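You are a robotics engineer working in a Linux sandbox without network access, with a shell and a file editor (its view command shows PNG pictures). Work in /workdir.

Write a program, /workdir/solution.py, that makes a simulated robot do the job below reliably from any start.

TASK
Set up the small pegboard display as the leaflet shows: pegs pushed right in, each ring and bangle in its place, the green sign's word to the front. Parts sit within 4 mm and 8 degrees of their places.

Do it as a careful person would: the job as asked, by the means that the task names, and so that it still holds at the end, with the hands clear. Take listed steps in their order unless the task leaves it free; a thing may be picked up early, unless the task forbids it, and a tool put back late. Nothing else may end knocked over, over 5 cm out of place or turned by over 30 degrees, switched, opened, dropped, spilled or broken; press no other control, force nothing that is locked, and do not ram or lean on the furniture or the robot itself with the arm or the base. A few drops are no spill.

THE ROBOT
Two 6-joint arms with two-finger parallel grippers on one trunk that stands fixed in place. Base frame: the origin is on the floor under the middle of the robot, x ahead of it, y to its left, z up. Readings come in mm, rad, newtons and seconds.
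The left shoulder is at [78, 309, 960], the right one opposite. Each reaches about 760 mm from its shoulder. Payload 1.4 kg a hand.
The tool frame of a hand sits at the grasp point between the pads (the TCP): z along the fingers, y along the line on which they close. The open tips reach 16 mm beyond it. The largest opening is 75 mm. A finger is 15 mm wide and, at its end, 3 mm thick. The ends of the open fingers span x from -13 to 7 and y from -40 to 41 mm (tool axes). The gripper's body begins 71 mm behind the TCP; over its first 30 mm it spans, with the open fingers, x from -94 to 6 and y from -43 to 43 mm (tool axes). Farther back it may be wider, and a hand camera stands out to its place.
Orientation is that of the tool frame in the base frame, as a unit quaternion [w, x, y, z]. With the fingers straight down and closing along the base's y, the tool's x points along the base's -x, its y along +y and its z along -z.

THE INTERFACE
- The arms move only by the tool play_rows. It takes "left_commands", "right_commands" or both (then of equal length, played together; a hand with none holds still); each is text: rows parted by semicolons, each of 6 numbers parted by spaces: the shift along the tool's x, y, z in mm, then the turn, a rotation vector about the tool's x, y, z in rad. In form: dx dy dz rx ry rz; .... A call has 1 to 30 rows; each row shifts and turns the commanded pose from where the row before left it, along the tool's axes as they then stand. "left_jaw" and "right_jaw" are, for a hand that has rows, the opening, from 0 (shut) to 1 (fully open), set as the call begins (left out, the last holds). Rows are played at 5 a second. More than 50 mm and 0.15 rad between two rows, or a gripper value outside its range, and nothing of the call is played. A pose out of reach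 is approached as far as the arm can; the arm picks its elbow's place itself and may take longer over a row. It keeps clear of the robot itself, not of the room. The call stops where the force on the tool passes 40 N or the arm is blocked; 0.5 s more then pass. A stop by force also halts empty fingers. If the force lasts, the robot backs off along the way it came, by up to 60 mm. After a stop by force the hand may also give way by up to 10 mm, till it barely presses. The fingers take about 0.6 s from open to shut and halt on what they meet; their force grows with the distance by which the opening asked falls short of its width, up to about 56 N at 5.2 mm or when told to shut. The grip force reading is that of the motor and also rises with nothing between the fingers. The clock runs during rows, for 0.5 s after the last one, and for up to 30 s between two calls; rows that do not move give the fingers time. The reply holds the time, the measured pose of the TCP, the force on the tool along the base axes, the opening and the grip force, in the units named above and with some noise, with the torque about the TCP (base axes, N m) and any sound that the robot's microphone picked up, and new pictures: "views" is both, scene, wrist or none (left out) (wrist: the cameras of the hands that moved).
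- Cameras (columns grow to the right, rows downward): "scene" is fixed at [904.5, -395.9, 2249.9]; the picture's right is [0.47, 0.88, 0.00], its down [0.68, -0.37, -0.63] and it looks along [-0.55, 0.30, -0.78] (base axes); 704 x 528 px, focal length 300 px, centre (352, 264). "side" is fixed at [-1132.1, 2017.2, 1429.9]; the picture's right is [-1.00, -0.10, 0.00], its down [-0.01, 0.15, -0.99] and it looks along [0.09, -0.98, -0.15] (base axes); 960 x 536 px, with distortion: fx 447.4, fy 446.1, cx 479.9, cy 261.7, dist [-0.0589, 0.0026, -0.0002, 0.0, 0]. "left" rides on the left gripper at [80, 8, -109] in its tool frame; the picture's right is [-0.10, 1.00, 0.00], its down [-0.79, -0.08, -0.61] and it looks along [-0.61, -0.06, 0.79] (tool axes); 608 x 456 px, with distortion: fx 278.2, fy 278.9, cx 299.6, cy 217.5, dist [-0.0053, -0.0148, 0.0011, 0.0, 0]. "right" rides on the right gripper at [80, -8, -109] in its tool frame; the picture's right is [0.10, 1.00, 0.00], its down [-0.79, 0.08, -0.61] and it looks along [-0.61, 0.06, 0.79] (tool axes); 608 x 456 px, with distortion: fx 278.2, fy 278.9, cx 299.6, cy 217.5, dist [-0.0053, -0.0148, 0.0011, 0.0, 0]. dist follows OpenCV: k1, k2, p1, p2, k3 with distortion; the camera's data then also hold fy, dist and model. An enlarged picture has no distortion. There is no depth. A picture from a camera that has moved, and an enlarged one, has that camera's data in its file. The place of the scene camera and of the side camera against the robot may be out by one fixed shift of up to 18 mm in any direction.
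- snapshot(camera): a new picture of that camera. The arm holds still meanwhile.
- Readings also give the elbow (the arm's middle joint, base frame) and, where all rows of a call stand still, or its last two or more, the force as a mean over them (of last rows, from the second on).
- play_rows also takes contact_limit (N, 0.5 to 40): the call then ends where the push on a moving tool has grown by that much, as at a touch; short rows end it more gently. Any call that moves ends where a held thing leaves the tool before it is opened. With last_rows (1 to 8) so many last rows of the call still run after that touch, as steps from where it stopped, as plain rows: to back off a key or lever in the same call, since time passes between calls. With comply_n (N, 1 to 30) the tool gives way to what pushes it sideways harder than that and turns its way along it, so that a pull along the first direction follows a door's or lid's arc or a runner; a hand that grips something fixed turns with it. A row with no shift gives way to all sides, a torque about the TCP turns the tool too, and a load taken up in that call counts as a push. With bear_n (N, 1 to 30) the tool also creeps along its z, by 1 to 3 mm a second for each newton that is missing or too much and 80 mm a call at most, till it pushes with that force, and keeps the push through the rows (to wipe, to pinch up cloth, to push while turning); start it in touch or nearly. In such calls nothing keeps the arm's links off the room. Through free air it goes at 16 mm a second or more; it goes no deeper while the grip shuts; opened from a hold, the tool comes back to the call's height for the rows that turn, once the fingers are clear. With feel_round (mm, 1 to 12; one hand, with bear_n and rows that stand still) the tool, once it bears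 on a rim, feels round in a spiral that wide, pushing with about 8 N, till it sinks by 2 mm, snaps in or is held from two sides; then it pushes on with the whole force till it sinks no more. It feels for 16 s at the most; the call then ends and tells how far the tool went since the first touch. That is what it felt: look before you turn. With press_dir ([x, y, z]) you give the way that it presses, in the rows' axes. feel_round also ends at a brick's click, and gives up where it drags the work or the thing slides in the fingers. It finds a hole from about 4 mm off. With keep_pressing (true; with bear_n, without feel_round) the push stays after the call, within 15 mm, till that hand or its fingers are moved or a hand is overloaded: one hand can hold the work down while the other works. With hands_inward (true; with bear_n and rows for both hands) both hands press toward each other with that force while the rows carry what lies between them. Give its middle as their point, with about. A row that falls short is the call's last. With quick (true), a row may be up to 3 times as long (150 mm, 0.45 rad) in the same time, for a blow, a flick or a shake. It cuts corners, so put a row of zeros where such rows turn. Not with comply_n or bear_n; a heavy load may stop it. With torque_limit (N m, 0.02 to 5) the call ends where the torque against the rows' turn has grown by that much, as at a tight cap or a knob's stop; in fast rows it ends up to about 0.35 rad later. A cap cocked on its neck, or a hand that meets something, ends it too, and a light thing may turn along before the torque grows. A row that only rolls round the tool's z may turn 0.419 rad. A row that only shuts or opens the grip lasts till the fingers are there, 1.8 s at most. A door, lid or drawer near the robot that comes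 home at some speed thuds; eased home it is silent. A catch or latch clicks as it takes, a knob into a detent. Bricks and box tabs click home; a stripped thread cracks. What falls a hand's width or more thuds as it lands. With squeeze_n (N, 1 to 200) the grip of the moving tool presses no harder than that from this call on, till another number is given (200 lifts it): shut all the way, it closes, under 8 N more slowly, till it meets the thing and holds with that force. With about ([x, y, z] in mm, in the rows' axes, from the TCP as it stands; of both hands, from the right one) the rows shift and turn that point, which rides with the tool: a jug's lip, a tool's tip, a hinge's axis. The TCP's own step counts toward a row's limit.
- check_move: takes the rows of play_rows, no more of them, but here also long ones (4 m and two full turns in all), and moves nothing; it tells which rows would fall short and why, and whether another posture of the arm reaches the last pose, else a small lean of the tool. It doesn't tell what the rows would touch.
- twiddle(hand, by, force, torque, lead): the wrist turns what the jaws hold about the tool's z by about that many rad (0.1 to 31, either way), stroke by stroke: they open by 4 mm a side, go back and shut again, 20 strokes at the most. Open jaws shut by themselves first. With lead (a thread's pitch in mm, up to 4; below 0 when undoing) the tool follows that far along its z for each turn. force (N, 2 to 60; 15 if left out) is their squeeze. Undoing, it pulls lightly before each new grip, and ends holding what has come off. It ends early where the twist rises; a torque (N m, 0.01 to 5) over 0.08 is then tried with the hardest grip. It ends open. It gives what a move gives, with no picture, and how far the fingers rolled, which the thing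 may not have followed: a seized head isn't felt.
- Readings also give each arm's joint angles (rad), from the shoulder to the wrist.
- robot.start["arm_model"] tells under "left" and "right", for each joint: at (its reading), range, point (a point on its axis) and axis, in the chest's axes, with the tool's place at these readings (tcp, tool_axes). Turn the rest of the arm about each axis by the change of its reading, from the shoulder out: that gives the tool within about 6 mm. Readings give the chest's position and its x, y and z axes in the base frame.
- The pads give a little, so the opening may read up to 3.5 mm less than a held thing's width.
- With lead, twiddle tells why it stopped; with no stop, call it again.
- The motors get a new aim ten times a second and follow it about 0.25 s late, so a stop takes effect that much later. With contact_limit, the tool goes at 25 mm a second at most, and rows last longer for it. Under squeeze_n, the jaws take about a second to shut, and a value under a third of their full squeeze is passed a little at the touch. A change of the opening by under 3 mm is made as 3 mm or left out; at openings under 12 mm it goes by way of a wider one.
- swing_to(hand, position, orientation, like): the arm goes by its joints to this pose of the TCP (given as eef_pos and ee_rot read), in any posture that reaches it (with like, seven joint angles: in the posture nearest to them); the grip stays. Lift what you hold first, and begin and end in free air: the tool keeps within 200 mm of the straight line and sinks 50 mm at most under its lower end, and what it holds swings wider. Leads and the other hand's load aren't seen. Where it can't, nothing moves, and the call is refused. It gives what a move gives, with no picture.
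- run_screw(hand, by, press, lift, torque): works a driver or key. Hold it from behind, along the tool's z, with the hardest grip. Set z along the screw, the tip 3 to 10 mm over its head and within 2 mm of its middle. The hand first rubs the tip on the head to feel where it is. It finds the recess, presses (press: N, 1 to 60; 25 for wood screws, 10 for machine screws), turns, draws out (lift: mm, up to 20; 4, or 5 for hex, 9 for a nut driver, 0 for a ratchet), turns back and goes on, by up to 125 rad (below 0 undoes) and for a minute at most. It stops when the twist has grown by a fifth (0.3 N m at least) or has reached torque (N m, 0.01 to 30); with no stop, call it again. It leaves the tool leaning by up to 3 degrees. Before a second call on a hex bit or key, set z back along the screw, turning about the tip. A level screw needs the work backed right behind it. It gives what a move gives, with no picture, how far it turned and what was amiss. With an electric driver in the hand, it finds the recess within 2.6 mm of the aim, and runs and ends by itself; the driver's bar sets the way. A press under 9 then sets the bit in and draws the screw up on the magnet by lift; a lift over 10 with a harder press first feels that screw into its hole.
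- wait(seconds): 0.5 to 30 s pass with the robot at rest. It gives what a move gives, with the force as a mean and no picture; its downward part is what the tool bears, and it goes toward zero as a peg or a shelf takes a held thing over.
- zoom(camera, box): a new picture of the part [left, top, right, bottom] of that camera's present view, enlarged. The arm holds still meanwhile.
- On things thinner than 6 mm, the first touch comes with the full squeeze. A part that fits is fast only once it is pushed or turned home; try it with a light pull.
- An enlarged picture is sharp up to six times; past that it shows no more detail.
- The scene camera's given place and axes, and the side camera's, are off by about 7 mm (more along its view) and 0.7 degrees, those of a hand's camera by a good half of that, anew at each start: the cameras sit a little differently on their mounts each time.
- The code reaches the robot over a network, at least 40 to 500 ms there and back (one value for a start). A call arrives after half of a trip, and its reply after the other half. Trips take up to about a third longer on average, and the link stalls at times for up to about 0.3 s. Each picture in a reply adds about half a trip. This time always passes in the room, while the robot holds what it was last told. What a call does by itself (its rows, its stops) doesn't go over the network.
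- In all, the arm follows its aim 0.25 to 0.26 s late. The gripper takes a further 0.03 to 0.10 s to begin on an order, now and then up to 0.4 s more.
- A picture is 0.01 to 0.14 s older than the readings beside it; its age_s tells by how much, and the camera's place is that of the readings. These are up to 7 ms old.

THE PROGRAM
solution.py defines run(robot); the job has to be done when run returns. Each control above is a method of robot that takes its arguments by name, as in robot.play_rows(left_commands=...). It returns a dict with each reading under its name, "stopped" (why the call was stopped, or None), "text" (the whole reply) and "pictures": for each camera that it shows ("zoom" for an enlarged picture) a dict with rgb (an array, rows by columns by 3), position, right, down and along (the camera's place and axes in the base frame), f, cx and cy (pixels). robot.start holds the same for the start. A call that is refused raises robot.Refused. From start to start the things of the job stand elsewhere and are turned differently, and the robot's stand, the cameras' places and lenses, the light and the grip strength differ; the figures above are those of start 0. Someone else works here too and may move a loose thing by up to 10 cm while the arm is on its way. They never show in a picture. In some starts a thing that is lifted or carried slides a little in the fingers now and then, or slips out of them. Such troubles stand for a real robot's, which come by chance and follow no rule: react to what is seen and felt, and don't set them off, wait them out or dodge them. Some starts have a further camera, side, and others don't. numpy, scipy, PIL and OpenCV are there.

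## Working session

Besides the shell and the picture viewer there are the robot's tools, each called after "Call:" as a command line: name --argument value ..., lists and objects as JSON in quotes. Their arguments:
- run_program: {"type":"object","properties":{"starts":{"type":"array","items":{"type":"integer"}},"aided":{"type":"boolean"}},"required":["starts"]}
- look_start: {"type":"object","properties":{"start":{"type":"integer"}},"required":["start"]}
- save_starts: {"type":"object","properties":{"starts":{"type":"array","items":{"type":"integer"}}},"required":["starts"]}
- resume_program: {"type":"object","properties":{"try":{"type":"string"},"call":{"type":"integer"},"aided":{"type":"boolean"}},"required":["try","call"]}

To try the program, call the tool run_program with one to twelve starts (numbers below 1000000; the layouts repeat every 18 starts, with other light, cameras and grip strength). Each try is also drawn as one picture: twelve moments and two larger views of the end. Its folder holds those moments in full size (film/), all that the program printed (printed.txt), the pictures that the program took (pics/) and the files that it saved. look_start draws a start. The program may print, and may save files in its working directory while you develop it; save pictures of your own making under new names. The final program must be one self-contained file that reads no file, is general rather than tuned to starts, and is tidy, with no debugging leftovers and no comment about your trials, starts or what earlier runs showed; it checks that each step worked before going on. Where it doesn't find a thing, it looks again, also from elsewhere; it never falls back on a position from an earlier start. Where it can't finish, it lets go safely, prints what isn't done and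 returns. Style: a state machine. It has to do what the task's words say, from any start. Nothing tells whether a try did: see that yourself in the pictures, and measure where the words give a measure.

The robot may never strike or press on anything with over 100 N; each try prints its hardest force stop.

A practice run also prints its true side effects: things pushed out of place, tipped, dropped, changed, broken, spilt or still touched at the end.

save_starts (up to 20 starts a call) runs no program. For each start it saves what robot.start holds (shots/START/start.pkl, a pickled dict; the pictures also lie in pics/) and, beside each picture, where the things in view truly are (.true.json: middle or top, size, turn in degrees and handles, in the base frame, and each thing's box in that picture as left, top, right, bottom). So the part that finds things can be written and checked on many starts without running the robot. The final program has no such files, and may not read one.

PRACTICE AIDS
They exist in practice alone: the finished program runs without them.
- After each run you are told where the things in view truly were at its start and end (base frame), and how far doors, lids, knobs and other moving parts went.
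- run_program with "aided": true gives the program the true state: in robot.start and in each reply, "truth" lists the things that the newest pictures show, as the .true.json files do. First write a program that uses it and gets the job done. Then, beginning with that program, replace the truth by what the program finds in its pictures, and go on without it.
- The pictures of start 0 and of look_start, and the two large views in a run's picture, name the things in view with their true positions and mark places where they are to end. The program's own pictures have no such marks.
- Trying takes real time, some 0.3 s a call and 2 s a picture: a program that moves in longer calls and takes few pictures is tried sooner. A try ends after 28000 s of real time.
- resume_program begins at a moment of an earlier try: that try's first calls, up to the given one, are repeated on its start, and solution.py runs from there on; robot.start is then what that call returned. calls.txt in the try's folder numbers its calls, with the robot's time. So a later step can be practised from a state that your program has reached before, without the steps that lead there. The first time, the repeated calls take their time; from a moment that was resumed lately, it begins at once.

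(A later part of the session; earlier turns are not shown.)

```bash
cd /workdir; cat dev/plan.py | sed -n 1,520p
```

```text
from find import *
from collections import Counter
#BEGIN


# ---------------------------------------------------------------- the things on the bench

SEAT = shift(8.25, 0, 106.5)
PEG_HOLES = [(3, 0), (3, 2), (2, 4), (0, 0), (0, 2), (0, 4)]
BANGLE_HOLES = {"orange": (0, 0), "teal": (0, 2), "pink": (0, 4), "purple": (2, 4)}
LYING = turn("y", 90)
SHELF_PLACE = shift(-35.5, 45, -44)
RECESSES = [shift(0, y, 28.5) for y in (36, -36)]
RING_PLACE = shift(z=10.0)
SIGN_PLACE = shift(z=125.8)


def peg_place(hole):
    return pose(p=HOLES[hole]) @ shift(x=-30.5) @ LYING


def bangle_place(colour):
    return pose(p=HOLES[BANGLE_HOLES[colour]]) @ shift(-35.5, 0, -25) @ LYING


class Thing:
    """A part of the kit. It rides on its carrier, which is an arm or another thing, or lies on the bench."""

    def __init__(self, kind, T):
        self.kind, self.carrier, self.local = kind, None, T
        self.shape, self.colour = KINDS[kind][:2]
        self.family = "bangle" if self.shape is BANGLE else kind
        self.grip, self.seen, self.tried = None, 0, Counter()

    @property
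    def pose(self):
        return self.local if self.carrier is None else self.carrier.pose @ self.local

    @property
    def holder(self):
        return self.carrier if isinstance(self.carrier, Arm) else None

    @property
    def toppled(self):
        return self.kind != "peg" and self.carrier is None and self.pose[2, 2] < 0.7

    def put(self, T, carrier=None):
        self.carrier, self.local = carrier, T if carrier is None else inv(carrier.pose) @ T

    def held_by(self):
        """The grip as it has been measured."""
        return Grip(inv(self.local), self.grip.opening, self.grip.width, places=self.grip.places)

    def solids(self, T=None):
        T = self.pose if T is None else T
        slices = {"peg": [(0, 7.2, 39), (-35, 9, 4)], "cone": [(-14, 14, 10), (5, 11.6, 9), (19, 6.5, 5)]}
        if self.kind in slices:
            return [Can(T @ shift(z=z), (r, r, h)) for z, r, h in slices[self.kind]]
        return [(Can if isinstance(self.shape, Turned) else Box)(T, self.shape.half)]

    def screens(self):
        """Solids that follow the thing's outline closely."""
        if self.kind == "cone":
            return [Can(self.pose @ shift(z=z), (r, r, 8)) for z, r in ((-16, 13.5), (0, 8.7), (16, 5.5))]
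        if self.kind == "peg":
            return self.solids()
        if isinstance(self.shape, Turned):
            return [Can(self.pose, self.shape.half).bored(self.shape.bore)]
        return [Box(self.pose, self.shape.half - 1)]

    def balls(self, T=None):
        T = self.pose if T is None else T
        return Box(T, self.shape.half).balls(max(self.shape.half.min(), self.shape.half.max() / 7, 9.0))

    def likes(self, step=15):
        """Turns that leave the thing as it is."""
        if isinstance(self.shape, Turned):
            return np.array([turn("z", a) for a in range(0, 360, step)])
        return np.array([FLAT, turn("z", 180)] if self.kind in ("board", "shelf") else [FLAT])


class Clutter:
    """Unknown things beside the mat: a flat-topped mound, steep-sided or sloping, over a mask of the bench."""
    ORIGIN = np.array([100.0, -700.0])
    GRID = ground(100, 1100, -700, 700, 4.0, TABLE)

    def __init__(self, mask, height, slope):
        inside, outside = (cv2.distanceTransform(np.uint8(m), cv2.DIST_L2, 5) * 4 for m in (mask, ~mask))
        self.away, self.top, self.slope = np.minimum(outside, 1e3) - inside, TABLE + height, np.radians(slope)
        self.low, self.high = np.array([0, -2e3, 0]), np.array([2e3, 2e3, self.top])

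    def distance(self, points):
        cell = np.clip(((points[..., :2] - self.ORIGIN) / 4).round().astype(int), 0, np.array(self.away.shape) - 1)
        side = self.away[cell[..., 0], cell[..., 1]] * np.sin(self.slope) + (points[..., 2] - TABLE) * np.cos(self.slope)
        return np.maximum(side, points[..., 2] - self.top)


class Bench:
    """What is known of the work place. The things are listed in the order in which they are mounted."""

    def __init__(self, things, views):
        self.things = things
        self.foot, self.board, self.shelf, self.sign = (self.all(k)[0] for k in ("foot", "board", "shelf", "sign"))
        self.put_in_order()
        self.racked = B = self.board.pose
        self.rack = Box(moved(turn("z", yaw_of(B)), [*apply(B, [0, 0, -100])[:2], TABLE + 20]), (44, 63, 21))
        self.cradle = self.cradle_under([peg.pose for peg in self.all("peg")])
        mat = votes(matted, Clutter.GRID, views, self.screens()) > 0.3
        for solid in self.solids(clutter=False):
            mat |= solid.distance(Clutter.GRID + 8 * UP) < (22 if solid.half.max() > 60 else 12)
        rest = cv2.morphologyEx(np.uint8(~mat), cv2.MORPH_OPEN, np.ones((4, 4), np.uint8))
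        patches = cv2.connectedComponents(cv2.erode(1 - rest, np.ones((3, 3), np.uint8)), connectivity=4)[1]
        bench = patches == patches[tuple(np.int32((self.foot.pose[:2, 3] - Clutter.ORIGIN) / 4))]
        rest = cv2.dilate(np.uint8(bench), np.ones((3, 3), np.uint8)) == 0
        behind = Clutter.GRID[..., 0] > self.foot.pose[0, 3] + 70
        self.clutter = [Clutter(rest, 28, 90), Clutter(rest & behind, 230, 65)]

    def put_in_order(self):
        """The pegs nearest the display go first, before the upper ones hang over them; each cone gets the nearer ring."""
        pegs = sorted(self.all("peg"), key=lambda peg: -peg.pose[:2, 3] @ (1, 0.35))
        cones, rings = sorted(self.all("cone"), key=lambda cone: -cone.pose[1, 3]), self.all("ring")
        rings = min(rings, rings[::-1], key=lambda r: sum(np.sum((a.pose - b.pose)[:3, 3] ** 2) for a, b in zip(r, cones)))
        self.things = [self.foot, self.board, *pegs, self.shelf, rings[0], cones[0], rings[1], cones[1],
                       *self.all("bangle"), self.sign]

    @staticmethod
    def cradle_under(pegs):
        axis = unit(np.median([T[:3, 2] for T in pegs], 0) * [1, 1, 0])
        frame = turn("z", np.degrees(np.arctan2(axis[1], axis[0])))
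        places = apply(inv(frame), [T[:3, 3] for T in pegs])
        middle = [np.median(places[:, 0]) - 4, (places[:, 1].min() + places[:, 1].max()) / 2, TABLE + 8]
        return Box(frame @ pose(p=middle), (22, max(np.ptp(places[:, 1]) / 2 + 24, 115), 8))

    def all(self, family):
        return [t for t in self.things if t.family == family]

    def riders(self, thing):
        """The thing with all that rides on it."""
        return [thing] + [r for t in self.things if t.carrier is thing for r in self.riders(t)]

    def solids(self, *without, clutter=True):
        """All obstacles but for some things, their riders and what the hands hold."""
        skip = [r for t in list(without) + [t for t in self.things if t.holder] for r in self.riders(t)]
        found = [s for t in self.things if t not in skip for s in t.solids()]
        return found + [self.rack, self.cradle] + (self.clutter if clutter else [])

    def screens(self, *without, size=60):
        """The robot's platform and the things from some size on, which may hide something from a camera."""
        return TRUNK[:1] + [s for t in self.things if t not in without and t.shape.half.max() > size for s in t.screens()]


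# ---------------------------------------------------------------- ways to hold the things

FINGER = np.array([(6, -71), (6, 16), (-7, 16), (-21, -10), (-40, -34), (-63, -52)], float)


def section(pitch, depth):
    """Of a leaning finger: the height over the TCP and the extent of its cut at a depth above its lowest point."""
    x, _, z = apply(hand(0, pitch), np.insert(FINGER, 1, 0, axis=1)).T
    low = int(np.argmin(z))
    back = np.interp(z[low] + depth, z[low::-1], x[low::-1])
    front = np.interp(z[low] + depth, z[low:], x[low:])
    return z[low] + depth, max(back, x[low] - 16), front


class Grip:
    """A pose of the tool in a thing's frame, the opening to come with, the width to expect, and a cost."""

    def __init__(self, T, opening, width, cost=0.0, picks=True, places=True, squeeze=200):
        self.pose, self.opening, self.width, self.cost = T, opening, width, cost
        self.picks, self.places, self.squeeze = picks, places, squeeze


def pinch(point, heading, pitch, depth):
    """The tool pose whose pads are centred on a point and reach by the depth below it."""
    height, back, front = section(pitch, depth)
    return pose(p=point) @ turn("z", heading) @ shift(-(back + front) / 2, 0, -height) @ hand(0, pitch)


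def slot_depth(pitch):
    """How deep a leaning finger goes into the foot's slot before it comes near the walls."""
    return max(d for d in np.arange(3, 10, 0.25) if np.ptp(section(pitch, d)[1:]) < 15.2)


GRIPS = {
    "foot": [Grip(pinch((8.25, y, 17), h, p, slot_depth(p)), 34, 19.3, 0.6 + abs(p - 30) / 60)
             for y in (-140.3, 140.3) for h in (0, 180) for p in (0, 15, 30, 45, 52)]
    + [Grip(pinch((x, y, 11), h, p, 9), width + 12, width, abs(y) / 200 + abs(p - 30) / 60)
       for x, width in ((-31.8, 61.4), (40.1, 44.8)) for y in (0, -50, 50, -95, 95) for h in (-90, 90) for p in (15, 30, 45)],
    "board": [Grip(shift(0, y * side, 103.5) @ hand(-90 * side, p), 50, 18, (y / 35) ** 2 + abs(p - 45) / 40, side > 0)
              for side in (1, -1)
              for y, p in [(y, p) for y in (0, 12, 24, 36) for p in (30, 40, 48, 55)] + [(24, 62), (36, 62), (46, 69)]],
    "sign": [Grip(pinch((0, y * np.sign(h), 10), h, p, 12), 48, 31.5, abs(y) / 60 + abs(p - 35) / 50)
             for y in (0, -22, -44) for h in (-90, 90) for p in (0, 20, 35, 45, 52)],
    "shelf": [Grip(pinch((0, y, 1), -90, p, 6.5), 64, 50, abs(y) / 100 + abs(p - 20) / 60, places=False)
              for y in (0, -45, 45) for p in (-15, 0, 20, 40)]
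    + [Grip(shift(-8, 0, 0) @ hand(h, 90, r) @ shift(z=-8), 34, 17, abs(h) / 50, picks=False)
       for h in (0, -15, 15, -30, 30, -45, 45) for r in (-90, 90)]
    + [Grip(shift(-4, 63, 0) @ hand(h, 90, r) @ shift(z=-10), 34, 17, 1.0, picks=False)
       for h in (-75, -55, -35) for r in (-90, 90)],
    "peg": [Grip(inv(LYING) @ pinch((31.5, 0, 0), 0, p, 7), 22, 9.8, abs(p) / 25, places=False)
            for p in (-20, -10, 0, 10, 20, 30, 40)]
    + [Grip(shift(z=-34.5) @ turn("y", a) @ shift(z=-8), 30, 18, abs(a + 22) / 50, picks=False) for a in (-10, -21, -32, -43, -54)],
    "cone": [Grip(pinch((0, 0, -14.5), 0, p, 4.5), 40, 28, abs(abs(p) - 36) / 100) for p in (-42, -39, -36, -30, -20, 15, 30, 44)]
    + [Grip(pinch((0, 0, z + 3), 0, p, 3), 34, 21 - 0.54 * z, 1.5 + z / 8, places=False, squeeze=20)
       for z, p in ((-6, 44), (-6, 50), (0, 40), (0, 47), (0, 54), (6, 44), (6, 51), (6, 58), (10, 61))],
    "ring": [Grip(pinch((0, 0, 0), 0, p, 3.2), 36, 22.7, abs(p - 22) / 40 + max(p - 30, 0) / 10) for p in (-12, 0, 12, 22, 30, 37, 45)],
    "bangle": [Grip(pinch((0, y, 0), 0, p, 5), 22, 6, abs(p - 15) / 50) for y in (-34, 34) for p in (-15, 0, 15, 30, 42)],
}
# For things that have fallen over.
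RIGHTING = {
    "sign": [Grip(turn("y", a) @ pinch((0, y, 6), h, p, 10), width + 16, width, abs(p - 20) / 50, places=False)
             for a, width in ((90, 44.6), (180, 31.5), (270, 44.6)) for y in (-50, 50) for h in (-90, 90) for p in (0, 20, 40)],
    "shelf": [Grip(turn("y", 180) @ g.pose, g.opening, g.width, g.cost, places=False) if g.picks else g for g in GRIPS["shelf"]],
    "cone": [Grip(shift(z=-16) @ hand(0, p) @ shift(z=-10), 40, 27.5, places=False) for p in (-69, -63, -57, 64, 70, 76)],
    "ring": [Grip(turn("x", a) @ g.pose, g.opening, g.width, g.cost, places=False) for g in GRIPS["ring"][-1:] for a in (0, 180)],
}
ABOVE = [(0, 0, 24), (0, 0, 58)]
BACK = [(30, 0, 0), (48, 0, 22)]


class Station:
    """Where a thing lies or is to go: its poses, and the shifts by which it leaves them, the nearest first.

    The empty hand leaves by the hovers: each goes back along the fingers, toward the robot, and up.
    A thing that is put in aslant also passes through a tilt."""

    def __init__(self, poses, way, hovers=ABOVE, costs=0.0, tilt=None):
        self.poses, self.way, self.hovers = np.reshape(poses, (-1, 4, 4)), np.array(way, float), hovers
        self.costs, self.tilts = costs + np.zeros(len(self.poses)), [] if tilt is None else [tilt]

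    def stops(self, tool):
        """All poses through which a tool passes, its pose at the station first."""
        return np.array([tool, *self.backed(tool)] + [T @ tool for T in [pose(p=d) for d in self.way] + self.tilts])

    def backed(self, tool):
        """Tool poses drawn back from the thing."""
        poses = np.array([tool] * len(self.hovers))
        for T, (back, near, up) in zip(poses, self.hovers):
            T[..., :3, 3] += [-near, 0, up] - back * T[..., :3, 2]
        return poses


def lying(thing, T=None):
    """The station from which a thing is picked up."""
    T = thing.pose if T is None else T
    if thing.kind == "peg":
        place = np.maximum(T[:3, 3], [-np.inf, -np.inf, TABLE + 9.5])
        return Station(moved(turn("z", np.degrees(np.arctan2(T[1, 2], T[0, 2]))) @ LYING, place), [20 * UP, 55 * UP])
    if thing.kind == "board":
        return Station(T @ thing.likes(), [42 * UP, 52 * UP], [(0, 0, 34), (0, 10, 50)])
    return Station(T @ thing.likes(), [20 * UP, 60 * UP])


def resting(thing, T):
    """The station at which a thing is set down on the bench at T.

    A cone that is being righted may be left leaning on its rim, as it then falls upright."""
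    station = lying(thing, T)
    if not thing.righting:
        return station
    leans = [FLAT] + [turn("x", 180)] * (thing.kind == "ring")
    if thing.kind == "cone":
        leans = [shift(12.5 * s, 0, -24) @ turn("y", a * s) @ shift(-12.5 * s, 0, 24) for a in (18, 24) for s in (-1, 1)]
        return Station([S @ lean for S in station.poses for lean in leans], station.way)
    return Station([S @ lean for S in station.poses for lean in leans], station.way)


def side_of(T):
    """1 if the display at T is turned so that the left arm reaches along its top, -1 if the right arm does."""
    return 1 if yaw_of(T) > -14 else -1


def destination(thing, T, board):
    """The station of a thing's place T in a display whose board has the given pose."""
    front, up = -board[:3, 0], board[:3, 2]
    if thing.kind == "board":
        tilt = T @ shift(z=-82) @ turn("x", -3 * side_of(T)) @ turn("y", -10) @ shift(z=117) @ inv(T)
        return Station(T, [38 * up, 50 * up + 25 * front], [(0, 0, 32), (10, 20, 42)], tilt=tilt)
    if thing.kind == "sign":
        tilt = T @ shift(z=-4) @ turn("y", -13) @ shift(z=22) @ inv(T)
        return Station(T, [20 * up, 28 * up + 20 * front], [(0, 0, 20), (10, 6, 30)], tilt=tilt)
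    poses, costs = T @ thing.likes(5 if thing.holder else 15), 0.0
    if thing.kind == "ring":
        return Station(poses, [26 * UP, 45 * UP], [(0, 0, 24), (0, 0, 45)])
    if thing.family == "bangle":
        # A peg droops in its hole, and so does what hangs on it.
        poses = shift(*T[:3, 3] - UP) @ pose(rot(-0.05 * board[:3, 1])) @ shift(*-T[:3, 3]) @ poses
        poses = np.vstack([poses, poses @ turn("x", 180)])
    if thing.kind == "shelf":
        # A level hand is hard to come by, so the shelf may come down with its front edge a little higher.
        tilts, edge = np.array([0, 3, 6]), pose(board[:3, :3], T[:3, 3] - 25 * front)
        poses, costs = np.vstack([edge @ turn("y", a) @ inv(edge) @ poses for a in tilts]), np.repeat(tilts / 10, 2)
    way = {"peg": [(22, 0), (36, 14)], "shelf": [(0, 14), (14, 45)], "cone": [(0, 9), (32, 11)],
           "bangle": [(0, 9), (52, 10)]}[thing.family]
    return Station(poses, [a * front + b * up for a, b in way], BACK, costs)


def source(bench, thing):
    """The station from which a thing is taken, and the grips for that."""
    if thing.toppled:
        return lying(thing), RIGHTING[thing.family]
    if thing.carrier is None:
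        return lying(thing), [g for g in GRIPS[thing.family] if g.picks and (g.places or len(bench.riders(thing)) == 1)]
    return destination(thing, thing.pose, bench.board.pose), [g for g in GRIPS[thing.family] if g.places]


def stretch(q):
    """Cost of a nearly straight elbow, with which small moves turn out badly."""
    return 5 * np.maximum(1.05 - q[..., 2], 0) + 1.2 * np.maximum(1.35 - q[..., 2], 0)


def rate(arm, grips, station, solids, ease=0.0):
    """Cost of each grip (rows) at each pose of a station (columns); infinite where it cannot be used.

    With an ease of 1 no margins are left."""
    tools = station.poses[None] @ np.array([g.pose for g in grips])[:, None]
    costs = np.full(tools.shape[:2], np.inf)
    index = np.argwhere(arm.room(arm.solve(tools)) > 0.03 * (1 - ease))
    if not len(index):
        return costs
    tools = tools[tuple(index.T)]
    stops = station.stops(tools)
    q = arm.solve(stops)
    room = arm.room(q).min(0) + 0.035 * ease
    screens = TRUNK[:1] + [solid for solid in solids if type(solid) is Box and solid.half.max() > 115]
    blind = hidden((stops[1] @ arm.mount)[:, :3, 3], station.poses[index[:, 1], :3, 3] + [-15, 0, 8], screens)
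    good = (room > 0.02) & (np.abs(q - q[0]).max((0, 2)) < 0.75)
    for opening in {g.opening for g in grips}:
        chosen = good & (np.array([g.opening for g in grips])[index[:, 0]] == opening)
        if chosen.any():
            free = arm.clearance(q[:, chosen], solids, opening, np.zeros((0, 4))) + 2.5 * ease
            tight = 2.5 / np.maximum(free[0] + 1.5, 0.1) + 4 / np.maximum(free[1:].min(0) + 1.5, 0.1)
            cost = 0.08 / room[chosen] + tight + 0.15 * np.abs(q[0, chosen, 5]) + stretch(q[0, chosen]) + blind[chosen]
            costs[tuple(index[chosen].T)] = np.where(free.min(0) > 0.5, cost, np.inf)
    return costs + station.costs + np.array([g.cost for g in grips])[:, None]


# ---------------------------------------------------------------- from hand to hand

def ball_gap(a, r, b, s):
    """Least distance between two sets of spheres (..., n, 3)."""
    square = (a ** 2).sum(-1)[..., None] + (b ** 2).sum(-1)[..., None, :] - 2 * a @ np.swapaxes(b, -1, -2)
    return (np.sqrt(np.maximum(square, 0)) - r[:, None] - s).min((-1, -2))


def hands_gap(gap, other_gap, other):
    """Least distance between two hands with these openings; other is the second one's pose in the first one's frame."""
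    a, b = hand_balls(gap), hand_balls(other_gap)
    return ball_gap(a[:, :3], a[:, 3], apply(other, b[:, :3]), b[:, 3])


def easy_postures(arm):
    """Joint angles with much room that have the tool over the middle of the bench."""
    q = np.random.default_rng(0).uniform(LOW + 0.25, HIGH - 0.25, (600000, 6)) * [0.6, 1, 1, 1, 1, 1]
    p = np.vstack([forward(arm.base, part)[:, :3, 3].copy() for part in np.split(q, 60)])
    q = q[np.all((p > [250, -170, 860]) & (p < [480, 170, 1080]), 1)]
    return q[arm.room(q) > 0.2]


def upright_postures(arm, grip, ys):
    """Joint angles that hold the board upright over the bench."""
    poses = [moved(turn("z", yaw), [x, y, z]) for x in range(320, 600, 40) for y in ys for z in (915, 945)
             for yaw in range(0, 360, 10)]
    q = arm.solve(np.array(poses) @ grip.pose)
    return q[arm.room(q) > 0.1]


def meeting(giver, first, second, thing, solids):
    """The best way for the other hand to take a thing by the second grip: cost, the giver's posture, the thing's like."""
    taker, best = giver.other, (np.inf, None, None)
    mine, theirs = hand_balls(first.opening), hand_balls(second.opening)
    postures = upright_postures(giver, first, range(-160, 161, 40)) if thing.kind == "board" else giver.postures
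    tools = forward(giver.base, postures)
    for like in thing.likes()[::2 if thing.kind == "peg" else 1]:
        rel = inv(first.pose) @ like @ second.pose
        moments = [(first.width, second.opening, rel @ shift(z=-d)) for d in (0, 12, 25, 55)]
        moments += [(first.opening, second.width, shift(z=d) @ rel) for d in (0, 12, 25, 55)]
        apart = min(hands_gap(*moment) for moment in moments)
        if apart < 2.5:
            continue
        stops = np.array([tools @ rel, tools @ rel @ shift(z=-55)])
        q = taker.solve(stops)
        room = np.minimum(taker.room(q).min(0), giver.room(giver.solve(tools @ shift(z=-55))))
        cost = 0.15 / np.maximum(room, 1e-3) + 8 / apart + (tools[:, 2, 3] - 860) / 300 + np.abs(tools[:, 0, 3] - 380) / 300
        order = np.argsort(cost)[:150]
        order = order[(room[order] > 0.1) & (cost[order] < best[0])]
        if not len(order):
            continue
        load = thing.balls(inv(first.pose))
        free = np.minimum(giver.clearance(postures[order], solids, first.opening, load),
                          taker.clearance(q[:, order], solids, second.opening, load[:0]).min(0))
        a, r = arm_balls(giver.base, postures[order], mine)
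        b, s = arm_balls(taker.base, q[0, order], theirs)
        free = np.minimum(free, np.minimum(ball_gap(a[:, :10], r[:10], b, s), ball_gap(a, r, b[:, :10], s[:10])) - 15)
        if np.any(free > 22):
            k = order[np.argmax(free > 22)]
            best = (cost[k], postures[k], like)
    return best


# ---------------------------------------------------------------- planning a transfer

def ringing(bench, arms, cone, poses, solids):
    """Cost of putting its ring on a cone that stands at each of some poses."""
    ring, costs = bench.things[bench.things.index(cone) - 1], []
    station = Station([T @ RING_PLACE @ ring.likes(30) for T in poses], [45 * UP])
    for arm in arms:
        fetching = min(rate(arm, GRIPS["ring"], Station(ring.pose @ ring.likes(30), [20 * UP]), []).min(), 3)
        costs.append(rate(arm, GRIPS["ring"], station, solids).min(0).reshape(len(poses), -1).min(1) + fetching / 2)
    return np.min(costs, 0)


class Transfer:
    """Ways to bring a thing to a station: directly, from hand to hand, or by setting it down in between.

    The solids are those of the moment; later are those that will be there when it goes on from a rest."""

    def __init__(self, bench, arms, thing, goal, later=None, ease=0.0):
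        self.bench, self.arms, self.thing, self.goal, self.ease = bench, arms, thing, goal, ease
        self.solids = bench.solids(thing)
        self.later = self.solids if later is None else later
        self.known = {}

    def placing(self, arm, grips):
        return np.where([[g.places] for g in grips], rate(arm, grips, self.goal, self.later, self.ease), np.inf)

    def handing(self, arm, grip):
        """The best handover to a grip that places the thing: cost, the giver's posture, the taker's grip, its like."""
        seconds = [g for g in GRIPS[self.thing.family] if not g.picks]
        if arm not in self.known:
            self.known[arm] = self.placing(arm.other, seconds).min(1) + self.wear(arm.other, seconds) if seconds else []
        costs, best = self.known[arm], (np.inf, None, None, None)
        for k in np.argsort(costs):
            if costs[k] + 1.5 < best[0]:
                cost, posture, like = meeting(arm, grip, seconds[k], self.thing, self.later)
                if cost + costs[k] < best[0]:
                    best = (cost + costs[k], posture, seconds[k], like)
        return best

    def wear(self, arm, grips):
        """Grips that have been tried on the thing give way to others."""
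        return np.array([0.5 * self.thing.tried[arm, grip] for grip in grips])

    def onward(self, arm, grips, spent):
        """Cost of finishing from each grip without setting the thing down; hopeless ones are left out."""
        costs = self.placing(arm, grips).min(1)
        for k in np.argsort(spent):
            if np.isinf(costs[k]) and spent[k] + 3 < np.min(spent + costs):
                costs[k] = self.handing(arm, grips[k])[0] + 1
        return costs

    def going_on(self, poses):
        """Cost of taking the thing up from each of some poses on the bench and mounting it."""
        thing, bench = self.thing, self.bench
        stations = [lying(thing, T) for T in poses]
        station = Station([s.poses for s in stations], stations[0].way, stations[0].hovers)
        grips = [g for g in GRIPS[thing.family] if g.picks and (g.places or thing.kind != "cone")]
        costs = np.full(len(poses), np.inf)
        for arm in self.arms:
            picks = rate(arm, grips, station, self.later).reshape(len(grips), len(poses), -1).min(2)
            costs = np.minimum(costs, (picks + np.minimum(self.onward(arm, grips, picks.min(1)), 12)[:, None]).min(0))
        if thing.kind == "cone" and len(bench.riders(thing)) == 1:
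            costs += ringing(bench, self.arms, thing, poses, self.later)
        return costs

    def rests(self, keep_out=None):
        """A station of free places to set the thing down, each with the cost of going on from there.

        A place from which it cannot go on, or at which it cannot stay, may still bring it nearer to a good one."""
        spots = free_spots(self.thing, self.solids + self.later + (keep_out or []), self.bench.foot.pose)
        if not spots:
            raise Trouble("there is no free place for the %s" % self.thing.kind)
        costs = np.minimum(self.going_on(spots), 30)
        spots += free_spots(self.thing, self.solids, self.bench.foot.pose) if keep_out else []
        places, stations = np.array(spots)[:, :3, 3], [lying(self.thing, T) for T in spots]
        detours = np.linalg.norm(places[:, None] - places[:len(costs)], axis=2) / 60 + 8 * (1 - np.eye(len(spots), len(costs)))
        costs = np.repeat(np.min(costs + detours, 1), len(stations[0].poses))
        return Station([s.poses for s in stations], stations[0].way, stations[0].hovers, costs)

    def can_take(self):
        start, grips = source(self.bench, self.thing)
        return any(np.isfinite(rate(arm, grips, start, self.solids, self.ease).min()) for arm in self.arms)

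    def pick(self, rests=None):
        """The best first grip: cost, arm, grip and the number of the thing's pose; toward rests if they are given."""
        (start, grips), best = source(self.bench, self.thing), (np.inf, None, None, None)
        for arm in self.arms:
            picks = rate(arm, grips, start, self.solids, self.ease)
            spent = picks.min(1) + self.wear(arm, grips)
            if np.isinf(spent.min()) or any(t.holder is arm for t in self.bench.things):
                continue
            costs = spent + (self.onward(arm, grips, spent) if rests is None else rate(arm, grips, rests, self.solids).min(1))
            k = int(np.argmin(costs))
            if costs[k] < best[0]:
                best = (costs[k], arm, grips[k], int(picks[k].argmin()))
        return best


def free_spots(thing, solids, foot):
    """Poses on the free mat, spread over the part of the bench that the arms reach."""
    way, height = (LYING, 9.0) if thing.kind == "peg" else (FLAT, KINDS[thing.kind][2][0][1])
    yaws = {"sign": (90, 65, 115, 0, 180), "shelf": (90, 45, 135, 0), "peg": (0,)}.get(thing.kind, (0,))
    grid = ground(230, 720, -460, 480, 14.0, TABLE + height).reshape(-1, 3)
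    spots = []
    for yaw in yaws:
        balls = thing.balls(turn("z", yaw) @ way)
        free = least_distance(grid[:, None] + balls[:, :3], balls[:, 3], solids)
        ahead = Box(foot @ shift(x=-160), (110, 130, 100)).distance(grid) < 0
        cost = np.where(free > 9, 40 / np.maximum(free, 1) + ahead + np.linalg.norm(grid - thing.pose[:3, 3], axis=1) / 500, np.inf)
        for _ in range(40 // len(yaws)):
            k = int(np.argmin(cost))
            if np.isinf(cost[k]):
                break
            spots.append(moved(turn("z", yaw) @ way, grid[k]))
            cost[np.linalg.norm(grid - grid[k], axis=1) < 40] = np.inf
    return spots


# ---------------------------------------------------------------- where the foot has to stand
```

```bash
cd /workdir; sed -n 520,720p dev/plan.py
```

```text
# ---------------------------------------------------------------- where the foot has to stand

RIM = np.array([(x, y, 0) for x in np.linspace(-62.5, 62.5, 9) for y in np.linspace(-150, 150, 21)
                if abs(x) > 62 or abs(y) > 149])
# The cost of moving a thing aside, and the cost of taking it up from which on it counts as shut in.
BOTHER, SHUT_IN = {"sign": 2.5, "shelf": 2.0, "peg": 5.0}, 3.5


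def spot_of(T):
    return np.array([T[0, 3], T[1, 3], yaw_of(T)])


def standing(spots):
    """Poses of the foot at spots (x, y, yaw in degrees)."""
    x, y, a = np.moveaxis(np.asarray(spots, float), -1, 0)
    c, s, o = np.cos(np.radians(a)), np.sin(np.radians(a)), 0 * a
    return np.stack([c, -s, o, x, s, c, o, y, o, o, o + 1, o + TABLE + 17, o, o, o, o + 1], -1).reshape(a.shape + (4, 4))


def spot_gap(a, b):
    return np.r_[b[:2] - a[:2], (b[2] - a[2] + 180) % 360 - 180]


def sweep(a, b):
    """Spots on the straight way from a to b, both included."""
    way = spot_gap(a, b)
    return a + np.linspace(0, way, int(max(np.linalg.norm(way[:2]) / 8, abs(way[2]) / 3)) + 2)


def drifted(F):
    """Where the foot may get to while the board is worked into its slot."""
    return F @ shift(-11, 8 * side_of(F)) @ turn("z", 1.5 * side_of(F))


def display(bench, F):
    """The things in the leaflet's order, each with its place when the foot stands at F."""
    B = F @ SEAT
    return ([(bench.board, B)] + [(peg, B @ peg_place(hole)) for peg, hole in zip(bench.all("peg"), PEG_HOLES)]
            + [(bench.shelf, B @ SHELF_PLACE)]
            + [(cone, B @ SHELF_PLACE @ T) for cone, T in zip(bench.all("cone"), RECESSES)]
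            + [(t, B @ bangle_place(t.kind)) for t in bench.all("bangle")] + [(bench.sign, B @ SIGN_PLACE)])


def board_grips(bench, arm):
    """The grips by which an arm has the board, or can lift it from its rack, or else can take it over."""
    if bench.board.holder is arm:
        return [bench.board.held_by()]
    costs = rate(arm, GRIPS["board"], lying(bench.board), []).min(1)
    lifting = [g for g, cost in zip(GRIPS["board"], costs) if g.picks and np.isfinite(cost)]
    return lifting if lifting and not bench.board.holder else [g for g in GRIPS["board"] if not g.picks]


def later(bench, feet, thing, gone=()):
    """The solids that will be there when a thing's turn comes, for some poses that the foot may then have."""
    earlier = bench.things[:bench.things.index(thing)]
    mounted = [(t, T) for F in feet for t, T in [(bench.foot, F)] + display(bench, F) if t in earlier]
    return [s for t, T in mounted for s in t.solids(T)] + bench.solids(thing, *earlier, *gone)


def taking(bench, arms, F, thing, gone=()):
    """Cost of taking a thing up when its turn comes, if the board is put into the foot at F."""
    solids = later(bench, [F, drifted(F)], thing, gone)
    return min(rate(arm, source(bench, thing)[1], lying(thing), solids).min() for arm in arms)


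def awkwardness(bench, arms, F, gone=()):
    """Cost of building the display with the foot at F: for the parts that are hard to mount and those it shuts in."""
    total, loose = 0.0, bench.things[2:]
    hard = [bench.board, bench.shelf, *bench.all("cone"), bench.all("bangle")[-1], bench.sign]
    for thing in hard[::-1]:
        grips, users, feet = [g for g in GRIPS[thing.family] if g.places], arms, [F, drifted(F)]
        if thing is bench.board:
            users, feet = [arm for arm in arms if arm.sign == side_of(F)], [F]
            grips = board_grips(bench, users[0])
        costs = []
        for S in feet:
            station, solids = destination(thing, dict(display(bench, S))[thing], S @ SEAT), later(bench, [S], thing, loose)
            costs.append(min(rate(arm, grips, station, solids).min() for arm in users))
        total += max(costs) * (1.0 if thing in (bench.board, bench.sign) else 0.6)
        if np.isinf(total):
            return total
    for thing in loose:
        if thing not in gone and Box(F, FOOT.half).distance(thing.pose[:3, 3]) < 130:
            total += BOTHER.get(thing.kind, 1.2) * np.clip((taking(bench, arms, F, thing, gone) - 1.5) / (SHUT_IN - 1.5), 0, 1)
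    return total


def reach_costs(bench, lead, spots):
    """For many spots of the foot: how near sign, board, cone and shelf are to the limits of the arms' reach."""
    total, F = np.zeros(len(spots)), standing(spots[0])
    for thing, T, grips, users in (
            (bench.sign, SIGN_PLACE, GRIPS["sign"], [lead]), (bench.board, FLAT, board_grips(bench, lead), [lead]),
            (bench.all("cone")[0], SHELF_PLACE @ RECESSES[lead.sign > 0], GRIPS["cone"][:2], [lead]),
            (bench.shelf, SHELF_PLACE, [g for g in GRIPS["shelf"] if g.places], [lead, lead.other])):
        station, left = destination(thing, F @ SEAT @ T, F @ SEAT), np.isfinite(total)
        tools = station.poses[None] @ np.array([g.pose for g in grips])[:, None]
        stops = (standing(spots[left]) @ inv(F))[:, None, None, None] @ station.stops(tools)[[0, 1, -2, -1]]
        costs = []
        for arm in users:
            q = arm.solve(stops)
            room = slack(q - arm.offset).min(1) - 0.04
            cost = 0.12 / np.abs(room) + stretch(q[:, 0]) + station.costs + np.array([[g.cost] for g in grips])
            costs.append(np.where(room > 0, cost, np.inf).min((1, 2), initial=np.inf))
        total[left] += np.min(costs, 0)
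    return total


def in_the_way(bench, gaps, margin, gone=()):
    """Cost of clearing each of many ways of the foot, and which ways each thing blocks.

    gaps tells the distances of the ways from a list of solids."""
    fixed = gaps([bench.rack, bench.cradle] + bench.clutter[:1] + bench.board.solids())
    cost = np.where(fixed > margin - 4, 6 / np.maximum(fixed, 1), np.inf)
    blockers = {}
    for thing in bench.things[2:]:
        if thing not in gone:
            gap = gaps(thing.solids())
            blockers[thing] = gap < margin
            cost += np.where(gap < margin, BOTHER.get(thing.kind, 1.2), 0.3 * (gap < 20))
    return cost, blockers


def rim_gaps(ways):
    """Gives the least distances from some solids that the foot has on each of some ways of spots."""
    T = standing(ways)
    points = (RIM @ np.swapaxes(T[..., :3, :3], -1, -2) + T[..., None, :3, 3] - 11 * UP).reshape(len(ways), -1, 3)
    return lambda solids: least_distance(points, np.zeros(points.shape[1]), solids)


def slide_gaps(start, goals):
    return rim_gaps(start + (goals - start)[:, None] * np.linspace(0.15, 1, 7)[:, None])


def turning_place(bench, here):
    """The best spot for turning the foot round, and the things that are in the way of that."""
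    spots = np.array([(x, y, here[2]) for x in np.arange(500, 680, 6.0) for y in here[1] + np.arange(-150, 151, 10.0)])
    middles, slides = standing(spots)[:, None, :3, 3] - 11 * UP, slide_gaps(here, spots)

    def gaps(solids):
        return np.minimum(slides(solids), np.min([s.distance(middles)[:, 0] for s in solids], 0) - np.hypot(62.5, 150))

    cost, blockers = in_the_way(bench, gaps, 12)
    cost += np.linalg.norm(spots[:, :2] - here[:2], axis=1) / 150 + np.abs(spots[:, 0] - 560) / 60
    k = int(np.argmin(cost))
    if np.isinf(cost[k]):
        raise Trouble("there is no room to turn the foot round")
    return spots[k], [t for t in blockers if blockers[t][k]]


def foot_plan(bench, lead, reluctance):
    """The spots through which to slide the foot so that an arm can take the lead in building the display.

    There are none if sliding gains less than the reluctance; where no place will do, the result is None."""
    arms, start = [lead, lead.other], spot_of(bench.foot.pose)
    corners, gone = [], []
    if abs(start[2]) > 75:
        centre, gone = turning_place(bench, start)
        start = np.r_[centre[:2], 24.0 * lead.sign]
        corners = [centre, start]
    goals = np.array([(x, y, a * lead.sign) for x in np.arange(476, 680, 8.0) for y in start[1] + np.arange(-135, 136, 15.0)
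                      for a in np.arange(-4, 45, 4.0) if side_of(turn("z", a * lead.sign)) == lead.sign])
    reach = reach_costs(bench, lead, goals)
    if np.isinf(reach).all():
        return None
    goals, reach = goals[np.isfinite(reach)], reach[np.isfinite(reach)]
    cost, blockers = in_the_way(bench, slide_gaps(start, goals), 10, gone)
    cost += np.linalg.norm((goals - start) / [150, 150, 60], axis=1)
    best, promise = (np.inf if corners else awkwardness(bench, arms, bench.foot.pose) - reluctance, []), cost + reach
    for _ in range(45):
        if np.isinf(promise.min(initial=np.inf)):
            break
        k = int(np.argmin(promise))
        moved_off = gone + [t for t in blockers if blockers[t][k]]
        total = cost[k] + awkwardness(bench, arms, standing(goals[k]), moved_off)
        best = min(best, (total, corners + [goals[k]]), key=lambda b: b[0])
        # The next trials go elsewhere, the more so the worse this one is.
        nearness = np.exp(-np.sum(((goals - goals[k]) / [14, 28, 6]) ** 2, 1))
        promise += nearness * (0.3 + (min(total - best[0], 3) if np.isfinite(total) else 3))
        promise[k] = np.inf
    return best[1] if np.isfinite(best[0]) else None


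def stroke(bench, arms, way):
    """The arm and grip that slide the foot farthest along a way of spots, and how many of the spots that takes."""
    solids, grips, feet = bench.solids(bench.foot), GRIPS["foot"], standing(way)
    best = (np.inf, None, None, 0)
    for arm in [a for a in arms if not any(t.holder is a for t in bench.things)]:
        starts = rate(arm, grips, Station(feet[0], [0 * UP]), solids)[:, 0]
        for grip, cost in zip(grips, starts):
            if np.isinf(cost):
                continue
            tools = feet @ grip.pose
            q = arm.solve(np.array([tools, shift(z=26) @ tools, shift(z=58) @ tools]))
            room = arm.room(q).min(0)
            good = (room > 0.04) & (arm.clearance(q, solids, grip.opening).min(0) > 4)
            good[1:] &= np.abs(np.diff(q[0], axis=0)).max(1) < 0.25
            n = int(np.argmin(np.r_[good, False]))
            if n > 1:
                cost += 0.08 / room[:n].min() + (2 + 5 * (1 - n / len(way))) * (n < len(way))
                best = min(best, (cost, arm, grip, n), key=lambda b: b[0])
    return best[1:]
```

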